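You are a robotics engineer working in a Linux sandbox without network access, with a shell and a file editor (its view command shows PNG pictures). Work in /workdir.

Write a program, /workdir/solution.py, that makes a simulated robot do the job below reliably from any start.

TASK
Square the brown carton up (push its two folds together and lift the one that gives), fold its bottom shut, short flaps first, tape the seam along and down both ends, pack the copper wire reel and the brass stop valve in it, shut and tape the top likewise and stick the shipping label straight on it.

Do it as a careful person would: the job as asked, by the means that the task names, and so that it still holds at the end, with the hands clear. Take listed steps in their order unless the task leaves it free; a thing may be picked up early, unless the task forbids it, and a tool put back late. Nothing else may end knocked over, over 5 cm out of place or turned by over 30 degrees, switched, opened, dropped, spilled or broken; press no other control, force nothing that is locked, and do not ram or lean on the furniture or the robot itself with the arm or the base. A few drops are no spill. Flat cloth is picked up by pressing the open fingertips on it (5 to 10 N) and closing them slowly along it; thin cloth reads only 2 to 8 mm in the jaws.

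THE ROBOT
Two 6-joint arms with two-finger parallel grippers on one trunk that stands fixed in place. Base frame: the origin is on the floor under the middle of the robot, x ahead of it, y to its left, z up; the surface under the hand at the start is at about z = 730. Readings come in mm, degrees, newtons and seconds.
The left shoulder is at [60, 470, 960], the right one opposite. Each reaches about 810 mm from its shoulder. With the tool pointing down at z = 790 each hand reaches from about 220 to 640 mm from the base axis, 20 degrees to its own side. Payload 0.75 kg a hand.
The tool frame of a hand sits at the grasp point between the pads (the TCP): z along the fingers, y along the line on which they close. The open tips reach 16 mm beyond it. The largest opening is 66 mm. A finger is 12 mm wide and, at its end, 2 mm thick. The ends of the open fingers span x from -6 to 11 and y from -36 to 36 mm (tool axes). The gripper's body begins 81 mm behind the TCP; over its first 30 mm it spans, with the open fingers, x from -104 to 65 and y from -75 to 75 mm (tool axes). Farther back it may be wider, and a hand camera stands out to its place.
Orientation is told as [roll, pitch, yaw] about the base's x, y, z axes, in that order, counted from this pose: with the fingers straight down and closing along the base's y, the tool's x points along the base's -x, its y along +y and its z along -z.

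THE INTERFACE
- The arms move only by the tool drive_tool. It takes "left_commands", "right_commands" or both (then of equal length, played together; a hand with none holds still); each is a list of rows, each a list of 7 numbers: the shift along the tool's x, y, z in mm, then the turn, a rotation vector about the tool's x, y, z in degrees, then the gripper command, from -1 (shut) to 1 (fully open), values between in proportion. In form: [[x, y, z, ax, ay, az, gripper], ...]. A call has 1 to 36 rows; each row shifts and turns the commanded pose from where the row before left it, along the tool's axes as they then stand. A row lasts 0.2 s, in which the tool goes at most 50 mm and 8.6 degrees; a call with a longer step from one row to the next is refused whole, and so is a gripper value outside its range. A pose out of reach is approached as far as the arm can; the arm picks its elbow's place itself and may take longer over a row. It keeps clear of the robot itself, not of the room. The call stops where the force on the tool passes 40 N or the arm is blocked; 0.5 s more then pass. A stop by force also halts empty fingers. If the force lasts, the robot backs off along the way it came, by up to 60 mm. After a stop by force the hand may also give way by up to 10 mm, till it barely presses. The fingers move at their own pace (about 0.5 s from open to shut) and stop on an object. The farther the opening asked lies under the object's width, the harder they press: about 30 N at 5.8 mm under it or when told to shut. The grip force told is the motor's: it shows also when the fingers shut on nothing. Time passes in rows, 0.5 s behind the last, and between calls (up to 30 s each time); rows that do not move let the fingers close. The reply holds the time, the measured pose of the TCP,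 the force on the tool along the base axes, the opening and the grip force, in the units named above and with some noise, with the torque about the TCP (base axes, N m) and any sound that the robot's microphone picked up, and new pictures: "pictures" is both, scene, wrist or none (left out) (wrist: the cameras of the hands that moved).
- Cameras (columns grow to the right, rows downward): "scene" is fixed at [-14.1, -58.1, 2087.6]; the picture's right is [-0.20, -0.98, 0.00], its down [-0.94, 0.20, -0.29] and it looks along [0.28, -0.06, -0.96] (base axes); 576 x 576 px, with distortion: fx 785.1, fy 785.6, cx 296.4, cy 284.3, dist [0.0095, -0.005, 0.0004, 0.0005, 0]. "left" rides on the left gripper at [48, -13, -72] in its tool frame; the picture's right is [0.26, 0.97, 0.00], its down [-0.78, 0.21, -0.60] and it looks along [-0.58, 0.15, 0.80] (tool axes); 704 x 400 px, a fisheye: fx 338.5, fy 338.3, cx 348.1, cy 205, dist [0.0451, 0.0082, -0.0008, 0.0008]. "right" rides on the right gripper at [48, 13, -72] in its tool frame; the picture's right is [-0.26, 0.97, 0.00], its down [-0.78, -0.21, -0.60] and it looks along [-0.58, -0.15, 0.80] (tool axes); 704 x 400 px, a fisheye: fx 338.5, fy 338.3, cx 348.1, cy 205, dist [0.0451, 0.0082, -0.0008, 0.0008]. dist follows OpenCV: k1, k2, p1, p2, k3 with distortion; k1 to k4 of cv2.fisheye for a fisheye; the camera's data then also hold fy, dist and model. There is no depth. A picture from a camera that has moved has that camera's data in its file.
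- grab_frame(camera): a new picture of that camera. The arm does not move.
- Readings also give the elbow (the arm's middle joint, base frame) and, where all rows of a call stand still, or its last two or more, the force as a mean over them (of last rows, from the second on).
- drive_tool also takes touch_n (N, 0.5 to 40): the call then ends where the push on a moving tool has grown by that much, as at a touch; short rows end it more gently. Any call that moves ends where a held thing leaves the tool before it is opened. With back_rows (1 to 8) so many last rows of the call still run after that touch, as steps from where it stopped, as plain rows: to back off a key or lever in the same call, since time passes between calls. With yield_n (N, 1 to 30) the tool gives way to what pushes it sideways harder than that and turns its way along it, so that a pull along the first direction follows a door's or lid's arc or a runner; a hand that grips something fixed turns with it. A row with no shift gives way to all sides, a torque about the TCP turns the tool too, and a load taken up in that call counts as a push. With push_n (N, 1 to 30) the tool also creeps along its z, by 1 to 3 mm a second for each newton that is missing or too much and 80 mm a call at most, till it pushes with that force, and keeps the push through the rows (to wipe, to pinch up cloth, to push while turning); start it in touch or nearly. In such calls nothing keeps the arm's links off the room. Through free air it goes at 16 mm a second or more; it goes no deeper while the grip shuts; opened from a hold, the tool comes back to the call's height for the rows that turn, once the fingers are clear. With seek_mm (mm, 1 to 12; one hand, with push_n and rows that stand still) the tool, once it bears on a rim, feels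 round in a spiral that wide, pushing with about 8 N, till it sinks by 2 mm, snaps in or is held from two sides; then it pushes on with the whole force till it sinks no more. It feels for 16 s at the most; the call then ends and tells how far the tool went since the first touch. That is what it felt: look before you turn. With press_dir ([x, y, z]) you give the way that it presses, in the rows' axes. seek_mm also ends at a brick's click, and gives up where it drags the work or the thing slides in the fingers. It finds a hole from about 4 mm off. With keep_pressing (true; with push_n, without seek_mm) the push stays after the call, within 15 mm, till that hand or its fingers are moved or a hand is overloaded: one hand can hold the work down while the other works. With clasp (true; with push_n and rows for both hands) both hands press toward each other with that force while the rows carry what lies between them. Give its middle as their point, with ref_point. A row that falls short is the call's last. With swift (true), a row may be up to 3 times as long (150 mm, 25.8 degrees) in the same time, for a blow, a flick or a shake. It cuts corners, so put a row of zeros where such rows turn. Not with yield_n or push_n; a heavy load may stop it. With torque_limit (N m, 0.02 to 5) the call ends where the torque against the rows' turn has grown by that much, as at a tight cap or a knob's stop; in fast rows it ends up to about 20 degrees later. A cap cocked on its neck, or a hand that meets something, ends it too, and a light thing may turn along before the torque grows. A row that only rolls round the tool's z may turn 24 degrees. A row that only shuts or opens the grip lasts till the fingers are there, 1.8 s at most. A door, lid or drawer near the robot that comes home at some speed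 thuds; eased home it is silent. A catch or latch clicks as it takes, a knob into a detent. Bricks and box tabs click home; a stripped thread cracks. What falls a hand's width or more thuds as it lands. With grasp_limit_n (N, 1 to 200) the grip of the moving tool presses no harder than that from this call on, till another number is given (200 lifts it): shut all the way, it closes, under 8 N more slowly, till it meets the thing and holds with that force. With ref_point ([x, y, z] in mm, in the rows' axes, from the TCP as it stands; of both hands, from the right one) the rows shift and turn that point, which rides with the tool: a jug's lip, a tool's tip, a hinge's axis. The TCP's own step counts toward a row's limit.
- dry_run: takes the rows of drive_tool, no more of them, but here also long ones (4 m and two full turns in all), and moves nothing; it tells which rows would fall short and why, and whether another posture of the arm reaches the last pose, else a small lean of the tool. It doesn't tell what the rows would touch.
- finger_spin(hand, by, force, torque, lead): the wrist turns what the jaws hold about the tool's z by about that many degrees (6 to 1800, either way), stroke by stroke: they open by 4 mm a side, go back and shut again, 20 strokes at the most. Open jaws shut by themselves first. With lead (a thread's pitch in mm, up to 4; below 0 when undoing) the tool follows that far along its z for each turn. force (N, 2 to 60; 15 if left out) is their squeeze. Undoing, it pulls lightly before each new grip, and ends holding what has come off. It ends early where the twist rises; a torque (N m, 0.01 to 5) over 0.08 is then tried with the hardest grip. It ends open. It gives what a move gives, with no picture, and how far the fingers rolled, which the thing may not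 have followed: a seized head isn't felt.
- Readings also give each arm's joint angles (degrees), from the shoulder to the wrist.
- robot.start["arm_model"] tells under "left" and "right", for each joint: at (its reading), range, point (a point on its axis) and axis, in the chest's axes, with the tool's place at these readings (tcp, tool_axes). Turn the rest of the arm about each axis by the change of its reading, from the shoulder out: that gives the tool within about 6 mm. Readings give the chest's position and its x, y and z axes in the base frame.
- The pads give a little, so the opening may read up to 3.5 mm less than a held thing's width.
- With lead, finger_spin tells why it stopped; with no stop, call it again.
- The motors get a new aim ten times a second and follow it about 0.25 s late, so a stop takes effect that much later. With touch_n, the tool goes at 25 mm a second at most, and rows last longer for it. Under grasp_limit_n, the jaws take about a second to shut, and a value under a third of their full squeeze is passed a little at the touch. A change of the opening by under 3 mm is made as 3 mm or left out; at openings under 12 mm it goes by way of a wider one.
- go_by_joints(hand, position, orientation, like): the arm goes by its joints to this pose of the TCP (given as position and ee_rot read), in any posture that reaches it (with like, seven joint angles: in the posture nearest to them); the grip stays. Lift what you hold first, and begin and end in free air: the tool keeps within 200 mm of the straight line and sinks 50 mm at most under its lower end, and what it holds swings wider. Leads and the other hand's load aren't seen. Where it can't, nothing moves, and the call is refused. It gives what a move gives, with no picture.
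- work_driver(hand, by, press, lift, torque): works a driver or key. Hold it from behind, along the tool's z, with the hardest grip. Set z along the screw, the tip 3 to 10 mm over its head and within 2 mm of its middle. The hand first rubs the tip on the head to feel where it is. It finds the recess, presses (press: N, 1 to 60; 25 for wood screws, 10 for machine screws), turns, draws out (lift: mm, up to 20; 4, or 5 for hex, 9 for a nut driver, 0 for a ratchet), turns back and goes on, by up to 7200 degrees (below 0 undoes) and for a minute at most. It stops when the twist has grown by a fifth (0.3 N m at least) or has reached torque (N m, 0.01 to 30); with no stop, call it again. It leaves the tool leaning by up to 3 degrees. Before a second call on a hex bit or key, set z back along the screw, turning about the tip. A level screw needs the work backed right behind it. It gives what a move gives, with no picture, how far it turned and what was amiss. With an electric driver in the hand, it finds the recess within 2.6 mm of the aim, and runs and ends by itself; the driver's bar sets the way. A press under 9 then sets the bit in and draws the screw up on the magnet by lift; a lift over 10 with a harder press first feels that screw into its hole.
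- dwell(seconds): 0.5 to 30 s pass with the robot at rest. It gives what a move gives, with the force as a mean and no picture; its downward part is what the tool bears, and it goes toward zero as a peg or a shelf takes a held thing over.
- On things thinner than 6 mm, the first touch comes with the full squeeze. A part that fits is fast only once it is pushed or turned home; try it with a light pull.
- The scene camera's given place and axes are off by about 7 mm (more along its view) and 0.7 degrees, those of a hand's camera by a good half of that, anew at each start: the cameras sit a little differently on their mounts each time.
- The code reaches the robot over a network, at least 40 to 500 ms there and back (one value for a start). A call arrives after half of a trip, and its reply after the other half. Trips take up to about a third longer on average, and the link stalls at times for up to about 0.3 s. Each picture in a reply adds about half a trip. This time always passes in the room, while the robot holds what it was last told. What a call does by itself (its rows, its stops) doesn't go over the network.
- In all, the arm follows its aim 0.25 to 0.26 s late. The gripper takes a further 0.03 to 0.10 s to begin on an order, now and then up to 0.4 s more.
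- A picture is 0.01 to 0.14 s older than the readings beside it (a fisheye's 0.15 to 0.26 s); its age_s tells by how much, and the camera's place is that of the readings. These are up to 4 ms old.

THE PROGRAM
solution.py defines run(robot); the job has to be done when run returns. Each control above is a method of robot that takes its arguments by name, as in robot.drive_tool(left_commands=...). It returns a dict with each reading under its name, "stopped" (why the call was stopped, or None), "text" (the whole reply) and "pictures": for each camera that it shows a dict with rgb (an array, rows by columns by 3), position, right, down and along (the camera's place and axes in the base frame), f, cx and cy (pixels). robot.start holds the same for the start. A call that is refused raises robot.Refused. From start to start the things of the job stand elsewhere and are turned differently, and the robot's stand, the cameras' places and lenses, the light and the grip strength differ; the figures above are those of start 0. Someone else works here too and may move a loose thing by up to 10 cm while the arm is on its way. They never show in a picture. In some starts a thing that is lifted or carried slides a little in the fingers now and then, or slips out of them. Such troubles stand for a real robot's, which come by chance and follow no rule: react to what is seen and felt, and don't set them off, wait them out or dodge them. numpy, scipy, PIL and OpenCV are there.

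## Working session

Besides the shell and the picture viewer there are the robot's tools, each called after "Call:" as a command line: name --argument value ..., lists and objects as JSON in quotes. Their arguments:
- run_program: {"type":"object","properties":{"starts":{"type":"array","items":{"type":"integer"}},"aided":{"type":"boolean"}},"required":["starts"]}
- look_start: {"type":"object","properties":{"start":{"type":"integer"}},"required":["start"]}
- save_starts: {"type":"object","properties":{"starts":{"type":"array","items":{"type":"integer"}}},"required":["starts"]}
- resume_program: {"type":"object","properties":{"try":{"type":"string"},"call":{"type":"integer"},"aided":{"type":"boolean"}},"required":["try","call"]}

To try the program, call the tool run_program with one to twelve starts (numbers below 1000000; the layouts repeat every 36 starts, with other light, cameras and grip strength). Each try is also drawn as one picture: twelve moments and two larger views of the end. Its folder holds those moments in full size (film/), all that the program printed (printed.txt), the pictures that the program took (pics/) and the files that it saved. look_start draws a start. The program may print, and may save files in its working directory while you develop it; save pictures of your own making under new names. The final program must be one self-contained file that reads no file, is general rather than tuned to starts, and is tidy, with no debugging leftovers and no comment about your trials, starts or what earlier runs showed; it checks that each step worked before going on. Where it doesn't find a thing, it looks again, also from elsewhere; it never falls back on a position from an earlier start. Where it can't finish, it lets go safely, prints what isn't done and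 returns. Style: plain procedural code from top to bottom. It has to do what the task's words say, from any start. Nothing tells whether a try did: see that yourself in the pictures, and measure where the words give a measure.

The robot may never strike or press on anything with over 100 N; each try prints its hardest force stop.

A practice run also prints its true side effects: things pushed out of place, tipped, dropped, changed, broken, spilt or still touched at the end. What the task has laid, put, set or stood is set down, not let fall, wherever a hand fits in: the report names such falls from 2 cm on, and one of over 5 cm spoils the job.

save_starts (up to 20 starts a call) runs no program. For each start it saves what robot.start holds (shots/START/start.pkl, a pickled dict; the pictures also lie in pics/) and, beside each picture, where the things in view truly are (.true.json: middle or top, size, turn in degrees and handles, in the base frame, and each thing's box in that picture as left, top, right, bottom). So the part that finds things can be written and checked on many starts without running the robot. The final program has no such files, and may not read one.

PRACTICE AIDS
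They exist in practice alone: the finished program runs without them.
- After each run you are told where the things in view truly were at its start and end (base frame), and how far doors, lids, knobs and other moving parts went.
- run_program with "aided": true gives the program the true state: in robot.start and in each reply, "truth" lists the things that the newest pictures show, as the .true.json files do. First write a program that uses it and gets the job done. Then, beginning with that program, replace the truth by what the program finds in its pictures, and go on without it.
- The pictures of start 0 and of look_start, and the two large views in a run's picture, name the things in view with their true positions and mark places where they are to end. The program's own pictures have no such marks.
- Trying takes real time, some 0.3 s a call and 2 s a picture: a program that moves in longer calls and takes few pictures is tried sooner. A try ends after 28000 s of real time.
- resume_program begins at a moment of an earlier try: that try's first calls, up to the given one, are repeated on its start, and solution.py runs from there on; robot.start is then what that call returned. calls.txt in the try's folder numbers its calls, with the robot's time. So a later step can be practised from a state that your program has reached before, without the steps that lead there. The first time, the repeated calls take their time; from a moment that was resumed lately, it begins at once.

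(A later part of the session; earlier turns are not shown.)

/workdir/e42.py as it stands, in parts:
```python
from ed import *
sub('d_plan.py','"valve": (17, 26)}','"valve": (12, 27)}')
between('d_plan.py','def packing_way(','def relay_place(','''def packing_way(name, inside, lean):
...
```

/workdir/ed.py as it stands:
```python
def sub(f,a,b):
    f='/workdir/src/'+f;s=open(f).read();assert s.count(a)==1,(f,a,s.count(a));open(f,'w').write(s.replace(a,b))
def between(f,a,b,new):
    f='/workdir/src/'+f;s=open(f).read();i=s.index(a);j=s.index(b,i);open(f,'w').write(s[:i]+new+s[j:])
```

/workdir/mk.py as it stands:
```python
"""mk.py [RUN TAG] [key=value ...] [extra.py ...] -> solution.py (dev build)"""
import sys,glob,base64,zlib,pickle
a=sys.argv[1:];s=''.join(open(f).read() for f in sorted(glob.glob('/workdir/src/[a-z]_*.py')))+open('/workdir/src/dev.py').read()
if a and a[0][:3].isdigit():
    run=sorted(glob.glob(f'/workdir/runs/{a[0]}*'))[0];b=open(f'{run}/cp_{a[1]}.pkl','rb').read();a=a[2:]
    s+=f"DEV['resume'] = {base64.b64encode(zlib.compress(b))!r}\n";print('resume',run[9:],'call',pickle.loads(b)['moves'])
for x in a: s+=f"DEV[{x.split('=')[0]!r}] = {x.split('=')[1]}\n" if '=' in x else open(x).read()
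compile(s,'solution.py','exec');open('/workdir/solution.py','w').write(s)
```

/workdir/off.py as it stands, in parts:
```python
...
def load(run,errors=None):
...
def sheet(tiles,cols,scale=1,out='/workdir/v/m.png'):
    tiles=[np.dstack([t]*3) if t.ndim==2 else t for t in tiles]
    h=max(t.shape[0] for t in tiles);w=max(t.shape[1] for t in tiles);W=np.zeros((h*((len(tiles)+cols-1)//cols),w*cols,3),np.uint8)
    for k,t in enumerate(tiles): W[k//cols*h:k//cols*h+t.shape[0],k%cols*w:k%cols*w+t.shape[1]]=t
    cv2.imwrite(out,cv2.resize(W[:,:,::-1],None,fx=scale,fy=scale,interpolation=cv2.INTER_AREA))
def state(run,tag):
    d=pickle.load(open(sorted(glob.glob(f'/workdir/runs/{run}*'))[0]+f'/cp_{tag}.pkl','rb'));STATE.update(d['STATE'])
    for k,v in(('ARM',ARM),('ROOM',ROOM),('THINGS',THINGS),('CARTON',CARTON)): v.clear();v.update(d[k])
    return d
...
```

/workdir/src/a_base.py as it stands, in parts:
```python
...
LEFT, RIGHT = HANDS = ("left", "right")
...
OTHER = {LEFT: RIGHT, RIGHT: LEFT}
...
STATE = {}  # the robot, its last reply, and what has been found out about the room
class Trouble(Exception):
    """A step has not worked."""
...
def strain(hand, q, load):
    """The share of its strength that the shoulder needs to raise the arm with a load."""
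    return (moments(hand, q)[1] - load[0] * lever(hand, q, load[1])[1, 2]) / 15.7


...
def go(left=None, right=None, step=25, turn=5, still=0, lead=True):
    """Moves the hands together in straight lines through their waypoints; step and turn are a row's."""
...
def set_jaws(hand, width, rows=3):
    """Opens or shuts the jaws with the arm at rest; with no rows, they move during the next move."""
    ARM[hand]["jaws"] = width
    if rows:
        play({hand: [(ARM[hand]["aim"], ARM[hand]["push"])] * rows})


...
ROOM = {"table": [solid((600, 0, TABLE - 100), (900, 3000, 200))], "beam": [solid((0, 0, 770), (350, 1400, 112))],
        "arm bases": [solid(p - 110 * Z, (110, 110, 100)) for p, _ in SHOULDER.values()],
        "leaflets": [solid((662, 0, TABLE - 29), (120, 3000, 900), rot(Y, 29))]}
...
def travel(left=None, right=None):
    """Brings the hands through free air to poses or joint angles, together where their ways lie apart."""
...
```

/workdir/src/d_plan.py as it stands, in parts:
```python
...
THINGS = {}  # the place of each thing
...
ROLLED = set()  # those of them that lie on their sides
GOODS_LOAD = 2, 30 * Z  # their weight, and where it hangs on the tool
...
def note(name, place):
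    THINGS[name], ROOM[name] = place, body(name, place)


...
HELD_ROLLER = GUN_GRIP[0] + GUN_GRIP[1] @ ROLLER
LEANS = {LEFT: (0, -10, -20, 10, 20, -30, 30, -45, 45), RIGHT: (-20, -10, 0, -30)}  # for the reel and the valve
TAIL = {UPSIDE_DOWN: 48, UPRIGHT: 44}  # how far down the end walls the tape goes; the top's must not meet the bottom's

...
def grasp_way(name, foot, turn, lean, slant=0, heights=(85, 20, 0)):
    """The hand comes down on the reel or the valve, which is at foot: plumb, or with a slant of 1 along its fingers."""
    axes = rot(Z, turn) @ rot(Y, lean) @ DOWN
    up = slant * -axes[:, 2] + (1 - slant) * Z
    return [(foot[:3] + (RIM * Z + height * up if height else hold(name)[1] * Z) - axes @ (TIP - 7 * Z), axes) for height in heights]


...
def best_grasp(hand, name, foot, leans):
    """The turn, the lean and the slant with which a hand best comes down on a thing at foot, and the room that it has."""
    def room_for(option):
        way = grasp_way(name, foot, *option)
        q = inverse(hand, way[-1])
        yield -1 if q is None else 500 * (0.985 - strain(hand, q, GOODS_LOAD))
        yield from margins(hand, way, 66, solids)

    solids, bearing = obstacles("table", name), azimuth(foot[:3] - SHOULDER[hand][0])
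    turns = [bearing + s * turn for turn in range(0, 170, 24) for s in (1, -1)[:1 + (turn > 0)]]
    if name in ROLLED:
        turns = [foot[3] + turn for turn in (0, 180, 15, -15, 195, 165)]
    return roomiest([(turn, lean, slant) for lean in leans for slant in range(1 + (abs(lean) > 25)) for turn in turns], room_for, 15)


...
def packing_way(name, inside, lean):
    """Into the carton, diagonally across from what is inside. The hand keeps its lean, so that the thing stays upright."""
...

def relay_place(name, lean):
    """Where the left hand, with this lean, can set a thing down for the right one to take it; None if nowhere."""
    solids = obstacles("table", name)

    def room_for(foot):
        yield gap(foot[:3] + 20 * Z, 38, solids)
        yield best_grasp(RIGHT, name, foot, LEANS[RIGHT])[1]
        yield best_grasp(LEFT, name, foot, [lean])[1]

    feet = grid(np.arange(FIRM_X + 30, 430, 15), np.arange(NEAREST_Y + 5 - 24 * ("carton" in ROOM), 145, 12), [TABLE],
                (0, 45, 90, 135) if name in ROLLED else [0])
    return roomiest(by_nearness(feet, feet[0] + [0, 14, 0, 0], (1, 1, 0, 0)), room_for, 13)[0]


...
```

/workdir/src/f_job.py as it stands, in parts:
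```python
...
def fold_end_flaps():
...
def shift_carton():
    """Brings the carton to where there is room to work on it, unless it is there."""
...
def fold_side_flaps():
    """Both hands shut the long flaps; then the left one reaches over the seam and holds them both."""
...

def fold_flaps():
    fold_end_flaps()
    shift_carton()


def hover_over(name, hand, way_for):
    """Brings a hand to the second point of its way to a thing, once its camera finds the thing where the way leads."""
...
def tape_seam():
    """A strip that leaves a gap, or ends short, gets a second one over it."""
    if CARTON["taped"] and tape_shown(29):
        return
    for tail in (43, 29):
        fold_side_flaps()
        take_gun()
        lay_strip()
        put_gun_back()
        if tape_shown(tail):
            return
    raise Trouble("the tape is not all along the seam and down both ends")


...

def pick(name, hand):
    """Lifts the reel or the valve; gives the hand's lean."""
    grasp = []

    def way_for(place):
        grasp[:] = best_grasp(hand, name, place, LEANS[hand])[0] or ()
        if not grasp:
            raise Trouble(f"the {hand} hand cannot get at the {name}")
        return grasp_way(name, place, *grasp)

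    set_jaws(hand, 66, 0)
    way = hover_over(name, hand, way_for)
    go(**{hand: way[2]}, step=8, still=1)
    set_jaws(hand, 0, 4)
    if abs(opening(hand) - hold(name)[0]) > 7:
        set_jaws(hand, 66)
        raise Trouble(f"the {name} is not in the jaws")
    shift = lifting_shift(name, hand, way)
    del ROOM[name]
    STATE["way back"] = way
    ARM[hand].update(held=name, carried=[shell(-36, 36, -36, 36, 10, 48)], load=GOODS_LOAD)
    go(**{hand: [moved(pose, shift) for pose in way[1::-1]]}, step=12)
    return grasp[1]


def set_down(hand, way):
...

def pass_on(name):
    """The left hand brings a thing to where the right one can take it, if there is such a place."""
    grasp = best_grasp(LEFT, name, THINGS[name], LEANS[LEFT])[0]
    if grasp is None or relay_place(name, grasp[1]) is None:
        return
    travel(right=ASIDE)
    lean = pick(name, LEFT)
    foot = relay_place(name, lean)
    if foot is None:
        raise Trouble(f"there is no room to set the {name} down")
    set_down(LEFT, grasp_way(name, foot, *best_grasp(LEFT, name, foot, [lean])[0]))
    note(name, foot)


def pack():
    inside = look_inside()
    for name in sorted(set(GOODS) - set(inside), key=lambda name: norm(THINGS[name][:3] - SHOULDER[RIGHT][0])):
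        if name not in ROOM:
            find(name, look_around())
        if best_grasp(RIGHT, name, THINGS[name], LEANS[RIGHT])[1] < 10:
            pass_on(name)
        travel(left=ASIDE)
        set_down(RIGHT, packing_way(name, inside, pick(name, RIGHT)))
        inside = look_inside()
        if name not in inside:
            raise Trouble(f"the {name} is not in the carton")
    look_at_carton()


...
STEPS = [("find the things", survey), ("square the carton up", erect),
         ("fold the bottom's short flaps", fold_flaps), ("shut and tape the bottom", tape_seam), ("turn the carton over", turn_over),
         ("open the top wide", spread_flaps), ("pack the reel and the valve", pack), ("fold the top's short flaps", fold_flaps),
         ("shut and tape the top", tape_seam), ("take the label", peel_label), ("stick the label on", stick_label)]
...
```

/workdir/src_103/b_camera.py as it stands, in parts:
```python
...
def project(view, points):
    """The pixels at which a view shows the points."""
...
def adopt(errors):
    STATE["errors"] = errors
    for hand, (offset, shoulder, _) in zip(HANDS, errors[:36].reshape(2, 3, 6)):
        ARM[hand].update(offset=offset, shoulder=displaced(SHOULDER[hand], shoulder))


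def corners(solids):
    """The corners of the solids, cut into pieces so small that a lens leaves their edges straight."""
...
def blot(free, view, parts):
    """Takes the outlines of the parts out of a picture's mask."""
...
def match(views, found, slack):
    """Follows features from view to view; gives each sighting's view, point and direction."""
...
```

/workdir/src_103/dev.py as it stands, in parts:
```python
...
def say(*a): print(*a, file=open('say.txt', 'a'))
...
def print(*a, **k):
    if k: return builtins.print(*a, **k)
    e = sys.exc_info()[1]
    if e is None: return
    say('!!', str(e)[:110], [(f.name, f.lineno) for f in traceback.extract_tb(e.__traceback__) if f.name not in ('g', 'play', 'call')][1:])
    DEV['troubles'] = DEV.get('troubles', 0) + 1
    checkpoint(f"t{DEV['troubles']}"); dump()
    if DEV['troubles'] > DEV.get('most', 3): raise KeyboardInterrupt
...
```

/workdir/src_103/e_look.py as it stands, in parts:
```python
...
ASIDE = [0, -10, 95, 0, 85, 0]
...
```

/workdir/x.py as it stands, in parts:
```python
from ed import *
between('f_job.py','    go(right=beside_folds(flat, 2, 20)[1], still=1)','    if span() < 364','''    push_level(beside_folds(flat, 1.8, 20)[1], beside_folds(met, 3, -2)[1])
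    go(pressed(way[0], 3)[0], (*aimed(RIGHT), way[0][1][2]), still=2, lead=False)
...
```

```bash
cd /workdir && export OMP_NUM_THREADS=1 OPENBLAS_NUM_THREADS=1 && PYTHONPATH=. python3 - <<'E'
from ed import *
sub('d_plan.py','''LEANS = {LEFT: (0, -10, -20, 10, 20, -30, 30, -45, 45), RIGHT: (-20, -10, 0, -30)}  # for the reel and the valve
''','''PACKING_LEANS, ALL_LEANS = (-20, -10, 0, -30), (0, -10, -20, 10, 20, -30, 30, -45, 45, -55)  # of a hand on the reel or the valve
''')
sub('d_plan.py','yield -1 if q is None else 500 * (0.985 - strain(hand, q, GOODS_LOAD))','yield -1 if q is None else np.interp(strain(hand, q, GOODS_LOAD), [0.955, 0.985, 1.04], [15, 4, 0])')
sub('d_plan.py','''def relay_place(name, lean):
    """Where the left hand, with this lean, can set a thing down for the right one to take it; None if nowhere."""''','''def relay_place(name, hand, lean):
    """Where a hand, with this lean, can set a thing down so that it can be taken for packing; None if nowhere."""''')
sub('d_plan.py','''        yield best_grasp(RIGHT, name, foot, LEANS[RIGHT])[1]
        yield best_grasp(LEFT, name, foot, [lean])[1]''','''        yield best_grasp(RIGHT, name, foot, PACKING_LEANS)[1]
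        yield best_grasp(hand, name, foot, [lean])[1]''')
sub('f_job.py','def pick(name, hand):','def pick(name, hand, leans):')
sub('f_job.py','best_grasp(hand, name, place, LEANS[hand])[0]','best_grasp(hand, name, place, leans)[0]')
sub('f_job.py','''    set_jaws(hand, 66, 0)
    way = hover_over(name, hand, way_for)
    go(**{hand: way[2]}''','''    set_jaws(hand, 66, 0)
    travel(**{OTHER[hand]: ASIDE})
    way = hover_over(name, hand, way_for)
    go(**{hand: way[2]}''')
between('f_job.py','def pass_on(name):','def pack():','''def pass_on(name):
    """The hand that gets at a thing best brings it to where it can be taken for packing, if there is such a place."""
    hand, grasp, _ = max(((hand, *best_grasp(hand, name, THINGS[name], ALL_LEANS)) for hand in HANDS), key=lambda found: found[2])
    if grasp is None or relay_place(name, hand, grasp[1]) is None:
        return
    lean = pick(name, hand, ALL_LEANS)
    foot = relay_place(name, hand, lean)
    if foot is None:
        raise Trouble(f"there is no room to set the {name} down")
    set_down(hand, grasp_way(name, foot, *best_grasp(hand, name, foot, [lean])[0]))
    note(name, foot)


''')
sub('f_job.py','''THINGS[name], LEANS[RIGHT])[1] < 10:
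            pass_on(name)
        travel(left=ASIDE)
        set_down(RIGHT, packing_way(name, inside, pick(name, RIGHT)))''','''THINGS[name], PACKING_LEANS)[1] < 10:
            pass_on(name)
        set_down(RIGHT, packing_way(name, inside, pick(name, RIGHT, PACKING_LEANS)))''')
sub('f_job.py','''def fold_flaps():
    fold_end_flaps()
    shift_carton()


''','')
sub('f_job.py','''    for tail in (43, 29):
        fold_side_flaps()''','''    for tail in (43, 29):
        shift_carton()
        fold_side_flaps()''')
sub('f_job.py','''("fold the bottom's short flaps", fold_flaps)''','''("fold the bottom's short flaps", fold_end_flaps)''')
sub('f_job.py','''("fold the top's short flaps", fold_flaps)''','''("fold the top's short flaps", fold_end_flaps)''')
E
grep -n "LEANS\|fold_flaps" src/*.py | cut -c1-160
python3 - <<'E'
exec(open('off.py').read())
d=state('103_start34',1);adopt(STATE['errors']);name='valve'
t=time.time()
hand, grasp, m = max(((hand, *best_grasp(hand, name, THINGS[name], ALL_LEANS)) for hand in HANDS), key=lambda found: found[2]);print(hand,grasp,m,time.time()-t)
print(relay_place(name,hand,grasp[1]),STATE['margin'],time.time()-t)
E
cat t63.py
```

```text
src/d_plan.py:60:PACKING_LEANS, ALL_LEANS = (-20, -10, 0, -30), (0, -10, -20, 10, 20, -30, 30, -45, 45, -55)  # of a hand on the reel or the valve
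src/d_plan.py:484:        yield best_grasp(RIGHT, name, foot, PACKING_LEANS)[1]
src/f_job.py:358:    hand, grasp, _ = max(((hand, *best_grasp(hand, name, THINGS[name], ALL_LEANS)) for hand in HANDS), key=lambda found: found[2])
src/f_job.py:361:    lean = pick(name, hand, ALL_LEANS)
src/f_job.py:374:        if best_grasp(RIGHT, name, THINGS[name], PACKING_LEANS)[1] < 10:
src/f_job.py:376:        set_down(RIGHT, packing_way(name, inside, pick(name, RIGHT, PACKING_LEANS)))
right (np.float64(45.41138560322771), -55, 0) 12.551075170201269 0.29352450370788574
None 0 0.3062713146209717
exec(open('/workdir/off.py').read())
d=state(sys.argv[1],6);adopt(STATE['errors']);print(CARTON['place'],THINGS['label']);del ROOM['reel']
for y in (160,120,80,40,10,-10,-30):
    o=f'{y:4}'
    for x in (260,290,320,350,380,410,440):
        f=np.array([x,y,TABLE,0.]);note('valve',f)
        if gap(f[:3]+20*Z,38,obstacles('table','valve'))<0: o+='           .';continue
        g,m=best_grasp(RIGHT,'valve',f,LEANS[RIGHT]);h='R'
        if m<10:
            g2,m2=best_grasp(LEFT,'valve',f,LEANS[LEFT])
            if g2: g,m,h=g2,m2,'L'
        try: s=g and norm(lifting_shift('valve',LEFT if h=='L' else RIGHT,grasp_way('valve',f,*g)))
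        except Trouble: s=-1
        o+=f' {h}{m:3.0f}{g[1]:4}{"/" if g[2] else "|"}{s:2.0f}' if g else '     -------'
    print(o)
```

```bash
cd /workdir && export OMP_NUM_THREADS=1 OPENBLAS_NUM_THREADS=1 && PYTHONPATH=. python3 - <<'E'
from ed import *
sub('d_plan.py','''PACKING_LEANS, ALL_LEANS = (-20, -10, 0, -30), (0, -10, -20, 10, 20, -30, 30, -45, 45, -55)  # of a hand on the reel or the valve
''','''LEANS = {LEFT: (0, -10, -20, 10, 20, -30, 30, -45, 45), RIGHT: (-20, -10, 0, -30)}  # for the reel and the valve
''')
sub('d_plan.py','''def relay_place(name, hand, lean):
    """Where a hand, with this lean, can set a thing down so that it can be taken for packing; None if nowhere."""''','''def relay_place(name, lean):
    """Where the left hand, with this lean, can set a thing down for the right one to take it; None if nowhere."""''')
sub('d_plan.py','''        yield best_grasp(RIGHT, name, foot, PACKING_LEANS)[1]
        yield best_grasp(hand, name, foot, [lean])[1]''','''        yield best_grasp(RIGHT, name, foot, LEANS[RIGHT])[1]
        yield best_grasp(LEFT, name, foot, [lean])[1]''')
sub('d_plan.py','range(1 + (abs(lean) > 25))','range(1 + (abs(lean) > 25 or lean > 0))')
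sub('f_job.py','def pick(name, hand, leans):','def pick(name, hand):')
sub('f_job.py','best_grasp(hand, name, place, leans)[0]','best_grasp(hand, name, place, LEANS[hand])[0]')
between('f_job.py','def pass_on(name):','def pack():','''def pass_on(name):
    """The left hand brings a thing to where the right one can take it, if there is such a place."""
    grasp = best_grasp(LEFT, name, THINGS[name], LEANS[LEFT])[0]
    if grasp is None or relay_place(name, grasp[1]) is None:
        return
    lean = pick(name, LEFT)
    foot = relay_place(name, lean)
    if foot is None:
        raise Trouble(f"there is no room to set the {name} down")
    set_down(LEFT, grasp_way(name, foot, *best_grasp(LEFT, name, foot, [lean])[0]))
    note(name, foot)


''')
sub('f_job.py','THINGS[name], PACKING_LEANS)[1] < 10:','THINGS[name], LEANS[RIGHT])[1] < 10:')
sub('f_job.py','pick(name, RIGHT, PACKING_LEANS)','pick(name, RIGHT)')
E
python3 - <<'E'
exec(open('off.py').read())
d=state('103_start34',6);adopt(STATE['errors']);name='valve';del ROOM['reel']
for dx,dy in ((0,0),(4,0),(0,-4),(4,-4),(-4,4),(8,-8)):
    f=THINGS[name]+[dx,dy,0,0]
    g,m=best_grasp(LEFT,name,f,LEANS[LEFT]);print(g,m, g and relay_place(name,g[1]),STATE['margin'])
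E
python3 mk.py 103_start34 6 most=4
```

```text
(np.float64(-43.925590234216756), -30, 1) 1.6480577065399302 [315.  67. 730.   0.] 13
(np.float64(-43.68572154787115), -30, 1) 1.6480577065394755 [315.  67. 730.   0.] 13
(np.float64(-44.17466770873309), -30, 1) 1.6480577065395892 [315.  67. 730.   0.] 13
(np.float64(-43.93472110305216), -30, 1) 1.5799483377247001 [315.  67. 730.   0.] 13
(np.float64(124.08369849662517), 20, 0) 1.7757636475072935 [315.  67. 730.   0.] 13
(np.float64(-67.94369809981836), -30, 0) 0.08463123993792987 [315.  67. 730.   0.] 13
resume runs/103_start34 call 230
```

```bash
cd /workdir && export OMP_NUM_THREADS=1 OPENBLAS_NUM_THREADS=1 && PYTHONPATH=. python3 - <<'E'
from ed import *
sub('d_plan.py','[0.955, 0.985, 1.04], [15, 4, 0])','[0.955, 0.975, 1.03, 1.05], [15, 8, 6, 0])')
E
python3 - <<'E'
exec(open('off.py').read())
d=state('103_start34',6);adopt(STATE['errors']);name='valve';del ROOM['reel']
for dx,dy in ((0,0),(4,0),(0,-4),(4,-4),(-4,4),(8,-8)):
    f=THINGS[name]+[dx,dy,0,0]
    g,m=best_grasp(LEFT,name,f,LEANS[LEFT]);print(g,m, g and relay_place(name,g[1]),STATE['margin'])
E
python3 mk.py 103_start34 6 most=4
```

```text
(np.float64(124.07440976578324), 20, 1) 5.1957268761446835 [315.  67. 730.   0.] 13
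(np.float64(124.31427845212886), 20, 1) 4.559299906508452 [315.  67. 730.   0.] 13
(np.float64(123.8253322912669), 20, 1) 2.017057460266889 [315.  67. 730.   0.] 13
(np.float64(-67.93472110305217), -30, 0) 1.6480577065395892 [315.  67. 730.   0.] 13
(np.float64(124.08369849662517), 20, 1) 6.5242454601172835 [315.  67. 730.   0.] 13
(np.float64(-67.94369809981836), -30, 0) 1.6480577065394755 [315.  67. 730.   0.] 13
resume runs/103_start34 call 230
```

Call:
resume_program --try "runs/103_start34" --call 230 --aided true

```text
start 34: the program ran to its end; ended at 1193 s after 158 calls; force stops 0; side effects: none; picture: runs/104_start34/film.png
truly, at the start (base frame, mm): brown carton middle [393.0, -162.0, 732.0], turned -59.0 degrees; copper wire reel middle [307.0, 87.0, 749.0], turned 170.0 degrees; brown carton inside top [355.0, -185.0, 808.0], turned -59.0 degrees; brass stop valve middle [536.0, 9.0, 750.0], turned -6.0 degrees; shipping label middle [444.0, 139.0, 805.0], turned -106.0 degrees; brown carton left bottom flap middle [302.0, -176.0, 738.0], turned to 0.0 degrees (shut 90.0, open 0.0); brown carton left wall middle [374.0, -132.0, 738.0], turned to 2.0 degrees (shut 90.0, open 0.0); brown carton front bottom flap middle [317.0, -208.0, 732.0], turned to 0.0 degrees (shut 90.0, open 0.0); brown carton left top flap middle [447.0, -88.0, 738.0], turned to 0.0 degrees (shut 90.0, open 0.0); brown carton front top flap middle [469.0, -116.0, 732.0], turned to 0.0 degrees (shut 90.0, open 0.0); label feeder middle [469.0, 132.0, 767.0], turned -106.0 degrees; brown carton back bottom flap middle [395.0, -336.0, 741.0], turned to 0.0 degrees (shut 90.0, open 0.0); brown carton back wall middle [471.0, -290.0, 741.0], turned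 to 178.0 degrees (shut 90.0, open 0.0); terminal block middle [357.0, 283.0, 748.0], turned -90.0 degrees; brown carton back top flap middle [546.0, -244.0, 741.0], turned to 0.0 degrees (shut 90.0, open 0.0); terminal cover middle [481.0, 286.0, 751.0], turned -90.0 degrees
truly, at the end (base frame, mm): brown carton middle [391.0, -72.0, 782.0], turned 7.0 degrees; shipping label middle [399.0, -121.0, 835.0], turned -82.0 degrees; red tape gun middle [427.0, -493.0, 759.0], turned -4.0 degrees; ball bearing middle [419.0, 435.0, 745.0], turned -90.0 degrees; ball bearing middle [357.0, 435.0, 745.0], turned -90.0 degrees; thumb nut middle [419.0, 380.0, 747.0], turned 90.0 degrees; shaft sleeve middle [481.0, 435.0, 745.0], turned -90.0 degrees; thumb nut middle [357.0, 380.0, 747.0], turned 90.0 degrees; thumb nut middle [481.0, 380.0, 747.0], turned 90.0 degrees; shaft cap middle [419.0, 325.0, 746.0], turned -90.0 degrees; dust collar middle [543.0, 435.0, 744.0], turned -90.0 degrees; motor parts board middle [450.0, 352.0, 735.0], turned -90.0 degrees; thumb nut middle [543.0, 380.0, 747.0], turned 90.0 degrees; capacitor middle [543.0, 325.0, 766.0], turned -90.0 degrees; terminal cover middle [481.0, 286.0, 751.0], turned -90.0 degrees; brown carton back top flap middle [404.0, -187.0, 833.0], turned to 90.2 degrees (shut 90.0, open 0.0)
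truly, parts that move: brown carton left bottom flap turns from 90 (shut) to 0 (open) degrees: 0 at the start, 0 to 148.3 on the way, 89.7 at the end; brown carton left wall turns from 90 (shut) to 0 (open) degrees: 2 at the start, 2 to 135 on the way, 90.2 at the end; brown carton front bottom flap turns from 90 (shut) to 0 (open) degrees: 0 at the start, -1.5 to 90.8 on the way, 90 at the end; brown carton left top flap turns from 90 (shut) to 0 (open) degrees: 0 at the start, 0 to 146.4 on the way, 90.7 at the end; brown carton front top flap turns from 90 (shut) to 0 (open) degrees: 0 at the start, -53.7 to 90.9 on the way, 90.4 at the end; brown carton back bottom flap turns from 90 (shut) to 0 (open) degrees: 0 at the start, 0 to 90.9 on the way, 90 at the end; brown carton back wall turns from 90 (shut) to 0 (open) degrees: 178 at the start, 45 to 178 on the way, 89.8 at the end; brown carton back top flap turns from 90 (shut) to 0 (open) degrees: 0 at the start, -54.6 to 91.2 on the way, 90.2 at the end
```

```bash
cd /workdir && cut -c1-190 runs/104_start34/say.txt
```

```text
== 6 call 230 t698.9
   look_inside #230 {} [0, 0] true [([307.0, 87.0, 749.0], 0), ([536.0, 9.0, 750.0], 0)]
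   spot reel [304.  90. -14.] err [-2.9, 2.8, -4.4] sc 0.72
   spot reel [304.  90.  -2.] err [-2.9, 2.8, 7.6] sc 0.78
   pick #239 w 65.9 52.9
   set_down #244 w 65.9 65.7
   look_inside #246 {'reel': [21.0, 38.0, 6]} [np.float64(0.69), 0] true [([422.0, -103.0, 755.0], 5), ([536.0, 9.0, 750.0], 0)]
   relay_place #246 [315.  67.   0.] m13
   spot valve [535.  12. -14.] err [-1.2, 3.2, -8.0] sc 0.83
   spot valve [534.  13.  -5.] err [-2.4, 3.8, 1.0] sc 0.93
   pick #255 w 30.9 65.7
   relay_place #255 [315.  67.   0.] m13
   set_down #260 w 46.8 65.7
   spot valve [310.  69.  68.] err [-1.5, 3.2, 3.8] sc 0.76
   spot valve [310.  70.  75.] err [-1.5, 3.8, 10.8] sc 0.82
   pick #269 w 46.8 30.7
   set_down #274 w 46.8 46.6
   look_inside #276 {'valve': [-4.0, -33.0, 64], 'reel': [21.0, 38.0, 6]} [np.float64(0.68), np.float64(0.76)] true [([422.0, -103.0, 755.0], 5), ([399.0, -175.0, 755.0], 14)]
   seen True [403.1, -139.3] yaw 5.7 sh 0 fl [  0.   0. -30. -27.] sc 0.49 err [0.1, 3.2, 0.7] true sh 0 [  0.   0. -27. -28.] z52
== 7 call 280 t823.1
!! moved #283 copper wire reel [422.0, -103.0, 755.0] -167.0 -> [414.0, -104.0, 755.0] -168.0 tilt 4 hand 135
   seen True [402.8, -138.9] yaw 5.7 sh 0 fl [  0.  87. -30. -27.] sc 0.54 err [0.2, 3.6, -0.3] true sh -0 [  0.  86. -27. -28.] z52
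   seen True [399.5, -140.7] yaw 5.2 sh 0 fl [ 90.  87. -30. -27.] sc 0.54 err [1.0, 2.8, 0.2] true sh -0 [ 88.  86. -27. -28.] z52
== 8 call 300 t888.6
   seen held True [0.3, -3.0, 0.5] sc 0.52 err [0.2, 2.9, -0.3]
   spot gun [ 432. -490.   -3.] err [3.9, 5.4, -0.2] sc 0.73
   spot gun [ 432. -489.   -2.] err [3.5, 5.8, 1.1] sc 0.75
   gun_seat #316 0.95
   take_gun #319 w 0.0 21.6
   gun_seat #321 0.95
   press_on_wall #325 T-0.78 w22.1 snaprip
   press_on_wall #334 T0.88 w22.3 rip, rip, rip, riprip, rip, rip, riprip
   #337 t1012.7  snap
   lay_strip #339 w 0.0 23.3
   put_gun_back #345 w 0.0 42.6
   seen True [400.4, -144.7] yaw 6.7 sh 0 fl [90. 90. 90. 90.] sc 0.41 err [0.9, 2.8, 0.7] true sh 0 [93. 93. 90. 90.] z52
   tape_shown #357 [75. 74. 75. 68. 69. 66. 64. 62. 60. 59. 55. 54. 53. 47. 44. 43. 49. 69. 64. 19. 70. 68. 69.]
== 9 call 357 t1070.3
   spot label [ 443.  140. -106.] err [-1.3, 0.7, -0.4] sc 0.72
   spot label [ 442.  140. -106.] err [-2.0, 0.7, -0.1] sc 0.72
   peel_label #369 [4.2, 0.4] sc 0.72
== 10 call 369 t1101.0
   seen True [401.1, -145.0] yaw 7.0 sh 0 fl [90. 90. 90. 90.] sc 0.39 err [1.1, 3.5, 0.0] true sh -0 [91. 91. 90. 90.] z52
   stick_label #387 [0.5, 1.0, 0.0, 1.1] sc 0.85 true [399.0, -121.0, 835.0] -82.0
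== 11 call 388 t1193.2
```

```bash
cd /workdir && python3 - <<'E'
import glob,re,collections,numpy as np
D=collections.defaultdict(list)
for f in sorted(glob.glob('runs/10[1234]_*/say.txt')):
    for l in open(f):
        m=re.match(r'\s+spot (flat carton|reel|valve|gun|label)( ROLLED)? (False|\[.*?\]) (?:err \[(.*?)\])? ?sc ([\d.]+)',l)
        if m:
            e=np.hypot(*[float(x) for x in m[4].split(',')[:2]]) if m[4] else -1
            D[m[1]+(m[2] or '')].append((float(m[5]),round(e),f.split('/')[1]))
for k,v in D.items():
    good=sorted(x for x in v if 0<=x[1]<14);bad=[x for x in v if x[1]>=14];none=[x for x in v if x[1]<0]
    print(k,len(good),'lowest good',[x[0] for x in good[:10]]);print('   bad',bad);print('   none',[(x[0],x[2][:3]+x[2][9:]) for x in none])
E
grep -n "" runs/103_start23/say.txt | sed -n '/== 6/,/== 7/p' | cut -c1-200; cat src/c_find.py | sed -n 1,190p
```

```text
flat carton 221 lowest good [0.41, 0.44, 0.45, 0.45, 0.45, 0.46, 0.46, 0.47, 0.47, 0.47]
   bad [(0.62, 130, '102_start21'), (0.69, 47, '103_start21')]
   none []
reel 186 lowest good [0.57, 0.57, 0.58, 0.62, 0.63, 0.64, 0.64, 0.64, 0.65, 0.65]
   bad [(0.54, 236, '101_start2')]
   none []
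valve 218 lowest good [0.52, 0.52, 0.52, 0.53, 0.59, 0.61, 0.62, 0.62, 0.63, 0.63]
   bad [(0.67, 16, '101_start10'), (0.55, 17, '101_start10'), (0.59, 57, '101_start8'), (0.57, 59, '101_start8'), (0.53, 289, '103_start23'), (0.56, 288, '103_start23'), (0.56, 288, '103_start23'), (0.56, 288, '103_start23'), (0.55, 289, '103_start23'), (0.53, 290, '103_start23'), (0.56, 290, '103_start23'), (0.55, 289, '103_start23')]
   none [(0.39, '10110'), (0.35, '10110'), (0.32, '10110'), (0.31, '10110'), (0.3, '10110'), (0.37, '10110'), (0.35, '10110'), (0.36, '10110'), (0.34, '10110'), (0.31, '10110'), (0.39, '10110'), (0.36, '10229')]
gun 240 lowest good [0.61, 0.62, 0.65, 0.66, 0.66, 0.66, 0.67, 0.67, 0.67, 0.67]
   bad []
   none [(0.31, '10210'), (0.29, '10210'), (0.28, '10210'), (0.29, '10210'), (0.32, '10210'), (0.28, '10210'), (0.27, '10210'), (0.31, '10210'), (0.3, '10210')]
label 129 lowest good [0.57, 0.57, 0.64, 0.64, 0.66, 0.66, 0.67, 0.69, 0.7, 0.71]
   bad [(0.62, 26, '102_start27'), (0.63, 24, '102_start27')]
   none [(0.3, '10223'), (0.21, '10223'), (0.31, '10223'), (0.3, '10223'), (0.37, '10223'), (0.33, '10223')]
71:== 6 call 267 t766.8
72:   look_inside #267 {} [0, 0] true [([319.0, 77.0, 749.0], 0), ([511.0, 145.0, 750.0], 0)]
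73:   spot reel [317.  80.   2.] err [-1.8, 3.1, -43.6] sc 0.57
74:   spot reel [316.  80.  11.] err [-2.9, 3.1, -35.2] sc 0.81
75:   pick #276 w 65.8 53.2
76:   set_down #281 w 65.8 66.1
77:   look_inside #283 {'reel': [21.0, 37.0, 5]} [np.float64(0.72), 0] true [([421.0, -102.0, 755.0], 5), ([511.0, 145.0, 750.0], 0)]
78:   relay_place #283 [315.  67.   0.] m13
79:   spot valve [508. 153.  -6.] err [-2.7, 7.8, -13.0] sc 0.79
80:   spot valve [508. 153.  -2.] err [-2.7, 7.8, -9.0] sc 0.83
81:   pick #292 w 31.1 66.1
82:   relay_place #292 [315.  67.   0.] m13
83:   set_down #297 w 47.2 66.1
84:   spot valve [332. 351. -50.] err [14.2, 288.4, 48.1] sc 0.53
85:   spot valve [316.  67. -88.] err [-1.9, 4.0, 10.2] sc 0.74
86:   spot valve [332. 351. -39.] err [14.2, 287.8, 59.1] sc 0.56
87:   spot valve [316.  66. -89.] err [-2.4, 3.4, 9.2] sc 0.73
88:   spot valve [332. 351. -40.] err [14.2, 287.8, 58.1] sc 0.56
89:   spot valve [316.  66. -90.] err [-1.9, 3.4, 8.2] sc 0.72
90:   spot valve [332. 351. -39.] err [13.7, 287.8, 59.1] sc 0.56
91:   spot valve [316.  67. -88.] err [-2.4, 4.0, 10.2] sc 0.74
92:!! the valve is not where it was [('pack', 1935), ('pick', 1890), ('hover_over', 1756)]
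93:== t2 call 318 t902.5
94:   seen True [402.9, -136.8] yaw 5.1 sh 0 fl [  1.  -2. -29. -30.] sc 0.43 err [1.4, 5.7, 0.1] true sh -2 [  1.   0. -26. -28.] z52
95:   spot valve [318.  68. -94.] err [0.4, 4.6, 4.3] sc 0.69
96:   spot label [473.  46. -95.] err [-1.4, 6.2, 1.3] sc 0.85
97:   spot gun [ 426. -499.    5.] err [8.4, 4.8, 1.4] sc 0.84
98:   look_inside #356 {'reel': [20.0, 37.0, 5]} [np.float64(0.7), 0] true [([421.0, -102.0, 755.0], 5), ([318.0, 63.0, 750.0], 0)]
99:   spot valve [333. 352. -46.] err [14.8, 288.9, 52.1] sc 0.55
100:   spot valve [316.  67. -88.] err [-2.4, 4.0, 10.2] sc 0.75
101:   spot valve [332. 352. -49.] err [14.2, 289.5, 49.1] sc 0.53
102:   spot valve [316.  67. -89.] err [-1.9, 4.0, 9.2] sc 0.74
103:   spot valve [332. 352. -42.] err [14.2, 289.5, 56.1] sc 0.56
104:   spot valve [316.  67. -88.] err [-2.4, 4.0, 10.2] sc 0.74
105:   spot valve [332. 352. -46.] err [14.2, 288.9, 52.1] sc 0.55
106:   spot valve [316.  67. -89.] err [-2.4, 4.0, 9.2] sc 0.74
107:!! the valve is not where it was [('pack', 1935), ('pick', 1890), ('hover_over', 1756)]
108:== t3 call 377 t1042.9
109:   seen True [402.7, -136.7] yaw 5.1 sh 0 fl [  2.  -2. -28. -27.] sc 0.44 err [1.2, 5.8, 0.1] true sh -2 [  1.   0. -26. -28.] z52
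110:   spot valve [ 317.   68. -105.] err [-0.8, 5.1, -6.7] sc 0.66
111:   spot label [473.  46. -95.] err [-0.7, 6.2, 1.0] sc 0.85
112:   spot gun [ 426. -499.    5.] err [8.4, 5.5, 0.9] sc 0.85
113:   look_inside #415 {'reel': [20.0, 37.0, 5]} [np.float64(0.7), 0] true [([421.0, -102.0, 755.0], 5), ([318.0, 63.0, 750.0], 0)]
114:   spot valve [316.  66. -82.] err [-1.9, 2.9, 16.2] sc 0.79
115:   spot valve [316.  66. -94.] err [-1.9, 3.4, 4.3] sc 0.90
116:   pick #424 w 66.1 31.1
117:   set_down #429 w 66.1 47.2
118:   look_inside #431 {'valve': [-12.0, -28.0, -43], 'reel': [20.0, 37.0, 5]} [np.float64(0.69), np.float64(0.85)] true [([421.0, -102.0, 755.0], 5), ([389.0, -170.0, 756.0], 4)]
119:   seen True [402.7, -136.7] yaw 5.1 sh 0 fl [  2.  -2. -28. -27.] sc 0.42 err [1.2, 5.8, 0.1] true sh -2 [  1.   0. -26. -28.] z52
120:== 7 call 435 t1173.1


# ---------------------------------------------------------------- finding things
# A shape is a list of marks (cue, weight, points, tangents) in the thing's own axes, and the solids that hide them.
# A place is (x, y, z, yaw).

def sample(picture, pixels):
    flat = pixels.reshape(-1, 2).astype(np.float32)
    padded = np.resize(flat, (len(flat) // 1000 + 1, 1000, 2))
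    values = cv2.remap(picture, padded, None, cv2.INTER_LINEAR)
    return values.reshape(-1, *picture.shape[2:])[:len(flat)].reshape(pixels.shape[:-1] + picture.shape[2:])


def brightness(view):
    return np.log(cv2.GaussianBlur(view["rgb"].astype(np.float32), (0, 0), 0.7) + 8)


def learn_colours(views):
    """Notes the table's colour in each camera; all colours are judged against it."""
    points = grid(np.arange(300, 640, 10), np.arange(-560, 300, 10), [TABLE])
    for camera in (*HANDS, "scene"):
        colours = [sample(brightness(view), project(view, points))[sample(view["free"], project(view, points)) > 0]
                   for view in views if view["camera"] == camera]
        STATE[camera + " colour"] = np.median(np.vstack(colours), 0)


def ramp(value, start, end):
    return np.clip((value - start) / (end - start), 0, 1)


def edge_map(view):
    """Thin edges, each as the cosine and sine of twice its direction."""
    gx, gy = (cv2.Sobel(brightness(view), cv2.CV_32F, k, 1 - k, scale=1 / 8) for k in (1, 0))
    twice = np.dstack([(gy * gy - gx * gx).mean(2), -2 * (gx * gy).mean(2)])
    power = norm(twice) + 1e-12
    angle = np.arctan2(twice[..., 1], twice[..., 0]) / 2
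    here, across = np.dstack(np.indices(power.shape)[::-1]), np.dstack([-np.sin(angle), np.cos(angle)])
    crest = (power >= sample(power, here + across)) & (power > sample(power, here - across)) & (view["free"] > 0)
    return twice * (crest / (power + 0.012**2))[..., None]


def cue_at(view, cue, blur, pixels):
    """How far the pixels show a cue, blurred over so many pixels. The maps are kept as bytes."""
    maps, blurred = view["maps"], view.setdefault("blurred", {})
    if not maps:
        r, g, b = np.moveaxis(brightness(view) - STATE[view["camera"] + " colour"], -1, 0)
        grey, light = ramp(b - r, 0.2, 0.35), ramp((r + g + b) / 3, 0, 0.2)
        cues = dict(red=ramp(r - g, 0.15, 0.35), yellow=ramp(g - b, 0.08, 0.22), grey=grey, white=grey * light,
                    dark=grey * (1 - light), edge=edge_map(view))
        maps.update({name: np.round(127 * values).astype(np.int8) for name, values in cues.items()})
    if (cue, blur) not in blurred:
        smooth = cv2.GaussianBlur(maps[cue] / np.float32(127), (0, 0), blur)
        blurred[cue, blur] = (128.5 + 127 * (np.tanh(3.5 * blur * smooth) if cue == "edge" else smooth)).astype(np.uint8)
    return sample(blurred[cue, blur], pixels) / np.float32(127) - 128 / 127


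def hidden(points, eye, solids):
    covered = np.zeros(len(points), bool)
    for middle, axes, half in solids:
        start, way = (points - middle) @ axes, (eye - points) @ axes + 1e-9
        bounds = np.sort([(0.4 - half - start) / way, (half - 0.4 - start) / way], axis=0)
        covered |= np.maximum(bounds[0].max(1), 0) < np.minimum(bounds[1].min(1), 1)
    return covered


def agreement(views, shape, places, blur):
    """How well the views show a shape at each of the places, from 0 to 1; the blur is in mm."""
    marks, solids = shape
    middle = places.mean(0)
    turns = Rotation.from_rotvec(places[:, 3:] * Z, degrees=True).as_matrix().transpose(0, 2, 1)
    sums = np.zeros((len(marks), 2, len(places)))
    for view in views:
        eye = (view["pose"][0] - middle[:3]) @ rot(Z, middle[3])
        for k, (cue, _, points, tangents) in enumerate(marks):
            seen = ~hidden(points, eye, solids)
            if not seen.any():
                continue
            spots = points[seen] @ turns + places[:, None, :3]
            pixels = project(view, spots)
            scale = view["f"] / norm(eye - points.mean(0))
            value = cue_at(view, cue, 1.5 ** round(np.log(max(blur * scale, 1)) / np.log(1.5)), pixels)
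            if tangents is not None:
                u, v = np.moveaxis(unit(project(view, spots + tangents[seen] @ turns) - pixels + 1e-9), -1, 0)
                value = value[..., 0] * (u * u - v * v) + value[..., 1] * 2 * u * v
            weight = sample(view["free"], pixels) * scale / len(points)
            sums[k] += (weight * value).sum(1), weight.sum(1)
    weights = np.array([mark[1] for mark in marks])
    return weights @ (sums[:, 0] / (sums[:, 1] + 0.15)) / weights[weights > 0].sum()


def refine(views, shape, place, step, turn):
    """Climbs from a place to the best one near it, in ever finer steps."""
    while True:
        for _ in range(4):
            places = place + grid([0, -1, 1], [0, -1, 1], [0], [0, -1, 1]) * [step, step, 0, turn]
            scores = agreement(views, shape, places, step)
            place = places[scores.argmax()]
            if scores.argmax() == 0:
                break
        if step < 0.6:
            return place, scores.max()
        step, turn = step / 2, turn / 2


def search(views, shape, near, span, swing, step=8):
    """The best place for a shape within span (x, y) and swing of a given one, and its score."""
    turn = min(25, np.degrees(1.3 * step / max(norm(mark[2][:, :2]).max() for mark in shape[0])))
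    steps = [np.arange(-(reach // k), reach // k + 1) * k for reach, k in zip([*span, swing], (step, step, turn))]
    shifts = grid(steps[0], steps[1], [0], [0])
    places = [near + shifts + [0, 0, 0, yaw] for yaw in steps[2]]
    sparse = [(cue, weight, points[::3], None if tangents is None else tangents[::3])
              for cue, weight, points, tangents in shape[0]], shape[1]
    scores = np.hstack([agreement(views, sparse, batch, step / 2) for batch in places])
    places, found = np.vstack(places), []
    for _ in range(3):
        best = places[scores.argmax()]
        found.append(refine(views, shape, best, step / 2, turn / 2 * (swing > 0)))
        scores[norm((places - best) * [1, 1, 0, step / turn]) < 2.5 * step] = -1
    return max(found, key=lambda pair: pair[1])


def patch(cue, weight, xs, ys, z):
    return cue, weight, grid(xs, ys, [z]), None


def ring(cue, weight, radius, z, middle=(0, 0)):
    angles = np.arange(0, 360, 15)
    tangents = heading(angles + 90) if cue == "edge" else None
    return cue, weight, radius * heading(angles) + [*middle, z], tangents


def lines(weight, segments, pitch=8):
    counts = [max(1, round(norm(np.subtract(b, a)) / pitch)) for a, b in segments]
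    points = [np.linspace(a, b, 2 * n + 1)[1::2] for (a, b), n in zip(segments, counts)]
    return "edge", weight, np.vstack(points), np.repeat([unit(np.subtract(b, a)) for a, b in segments], counts, 0)


def rectangle(x0, x1, y0, y1, z):
    corners = [(x0, y0, z), (x1, y0, z), (x1, y1, z), (x0, y1, z)]
    return list(zip(corners, corners[1:] + corners[:1]))


def turned(marks, turn, shift=0):
    return [(cue, weight, points @ turn.T + shift, None if tangents is None else tangents @ turn.T)
            for cue, weight, points, tangents in marks]


def stop_valve(roll):
    """The valve, rolled about its length toward +y; its place is then midway between its foot and its wheel."""
    wheel = turned([ring("red", 3, 14, 25), ring("red", -2, 24, 25), ring("edge", 2, 16, 25)], rot(X, -roll))
    ends = np.r_[-33:-18:4, 21:36:4]
    brass = [patch("yellow", 3, ends, [-7, 0, 7], 5), patch("yellow", -2, ends, [-26, 26], 5)]
    return turned(wheel + brass, np.eye(3), [0, -8 * (roll > 0), 14]), []


def flat_carton():
    """The flat carton: x from its left fold at -112 to its right one at 262."""
    cuts, creases = [((-112, -47, 6), (-112, 47, 6)), ((262, -51, 13), (262, 51, 13))], [((40, -47, 13), (40, 47, 13))]
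    for s in (1, -1):
        for (x0, z0), (x1, z1), hinge in (((-108, 8), (38, 13), 47), ((43, 13), (258.5, 13), 51)):
            corners = [(x, s * y, z) for x, y, z in ((x0, hinge, z0), (x0, hinge + 76, z0), (x1, hinge + 76, z1),
                                                     (x1, hinge, z1))]
            cuts += zip(corners, corners[1:])
            creases.append((corners[0], corners[3]))
    return [lines(3, cuts), lines(1, creases)], []


LABEL_MARGIN = np.r_[-35:-31:2, 33:37:2]
SHAPES = {
    "flat carton": flat_carton(),
    "reel": ([ring("grey", 1, 12, 38), ring("grey", 2, 22, 38), ring("grey", -2, 35, 38), ring("edge", 3, 27, 38),
              ring("red", 1, 5, 17)], []),
    "valve": stop_valve(0),
    "gun": ([ring("red", 2, 30, 53, (36, 8)), ring("yellow", 1, 46, 53, (36, 8)), ring("red", -1, 46, 53, (36, 8)),
             ring("edge", 2, 37.5, 53, (36, 8)), ring("edge", 1, 55, 53, (36, 8)), ring("edge", 1, 12.5, 53, (141, -51)),
             patch("red", 2, np.arange(-145, -30, 10), [-22, -13], 45), lines(1, rectangle(-152, -25, -27, -8, 44))], []),
    "label": ([patch("white", 2, LABEL_MARGIN, np.arange(-50, 55, 10), 75), lines(3, rectangle(-38, 38, -57, 57, 75)),
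               patch("dark", 1, [-48, 48], np.arange(-15, 75, 8), 75), patch("dark", 1, np.arange(-40, 45, 8), [68], 75),
               patch("white", -1, np.arange(-40, 45, 8), [-66, 66], 75)], []),
}
ROLLED_VALVE = [stop_valve(60), stop_valve(88)]  # on another flat of its nuts, and on its wheel
TOPPLED_REEL = [patch(cue, 1, [-10, 0, 10], [-13, 13], 40) for cue in ("red", "yellow")], []
HANGING_LABEL = turned([  # x runs from the fingertips along the label, which droops
    patch("white", 2, np.arange(20, 95, 10), LABEL_MARGIN, 0), lines(3, rectangle(5, 99, -38, 38, 0)[:3]),
    patch("white", -1, np.arange(20, 95, 10), [-48, 48], 0)], rot(Y, 36)), []
REGIONS = {  # where to search first: the middle, and how far from it in x, y and yaw
    "flat carton": ((430, -100, TABLE, -90), (170, 230), 50), "gun": ((480, -470, TABLE, 0), (180, 270), 90),
    "reel": ((420, 150, TABLE, 0), (220, 320), 0), "valve": ((420, 150, TABLE, 0), (220, 320), 90),
    "label": ((530, 150, TABLE, -90), (180, 240), 60),
}
```

```bash
cd /workdir && export OMP_NUM_THREADS=1 OPENBLAS_NUM_THREADS=1 && python3 - <<'E'
exec(open('off.py').read())
d=state('103_start23','t2');err=STATE['errors'];R=dict(ROOM);S=dict(STATE)
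V,tr=load('103_start23',err);STATE.update({k:v for k,v in S.items() if 'colour' in k})
T=[]
for v in V:
    if 297<=v['index']<=304 or 416<=v['index']<=421:
        if v['camera']=='scene': continue
        f=blot(v['free'].copy(),v,corners(R['carton']));im=v['rgb'].copy();im[f==0]=im[f==0]//2+np.array([0,0,90],np.uint8)
        p=project(v,np.array([[316,66,760.]]))[0];cv2.circle(im,tuple(int(x) for x in p),40,(0,255,0),1);cv2.putText(im,str(v['index']),(5,20),0,0.7,(255,0,0),2);T.append(im)
sheet(T[:4],2,0.9)
E
sed -n '/^def blot/,/^def settle_view/p;/^def corners/,/^$/p' src/b_camera.py
```

```text
def corners(solids):
    """The corners of the solids, cut into pieces so small that a lens leaves their edges straight."""
    pieces = []
    for middle, axes, half in solids:
        counts = np.ceil(half / 30).astype(int)
        for cell in grid(*map(range, counts)):
            pieces.append(middle + ((2 * (cell + grid(*[[0, 1]] * 3)) / counts - 1) * half) @ axes.T)
    return pieces

def blot(free, view, parts):
    """Takes the outlines of the parts out of a picture's mask."""
    for part in parts:
        part = part[unit(part - view["pose"][0]) @ view["pose"][1][:, 2] > 0.1]
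        if len(part) > 2:
            cv2.fillConvexPoly(free, cv2.convexHull(project(view, part).astype(np.int32)), 0)
    return free


def unhidden(view):
    """The part of a picture that neither arm covers."""
    free = np.ones(view["rgb"].shape[:2], np.uint8)
    for hand in HANDS:
        q = view["joints"][hand] + ARM[hand]["offset"]
        p, axes = forward(hand, q)
        parts = [finger[k:k + 12] for finger in fingers(view["jaws"][hand]) for k in range(0, 24, 6)]
        parts += [shell(-28, 28, *sorted([s * view["jaws"][hand] / 2, s * (view["jaws"][hand] / 2 + 22)]), -70, -48, 8)
                  for s in (1, -1)]
        blot(free, view, [part @ axes.T + p for part in parts + ARM[hand]["carried"]])
        if hand != view["camera"]:
            blot(free, view, corners(arm_solids(hand, q)[1:]))
    return cv2.erode(free, np.ones((13, 13)), borderValue=0)


def settle_view(view):
```

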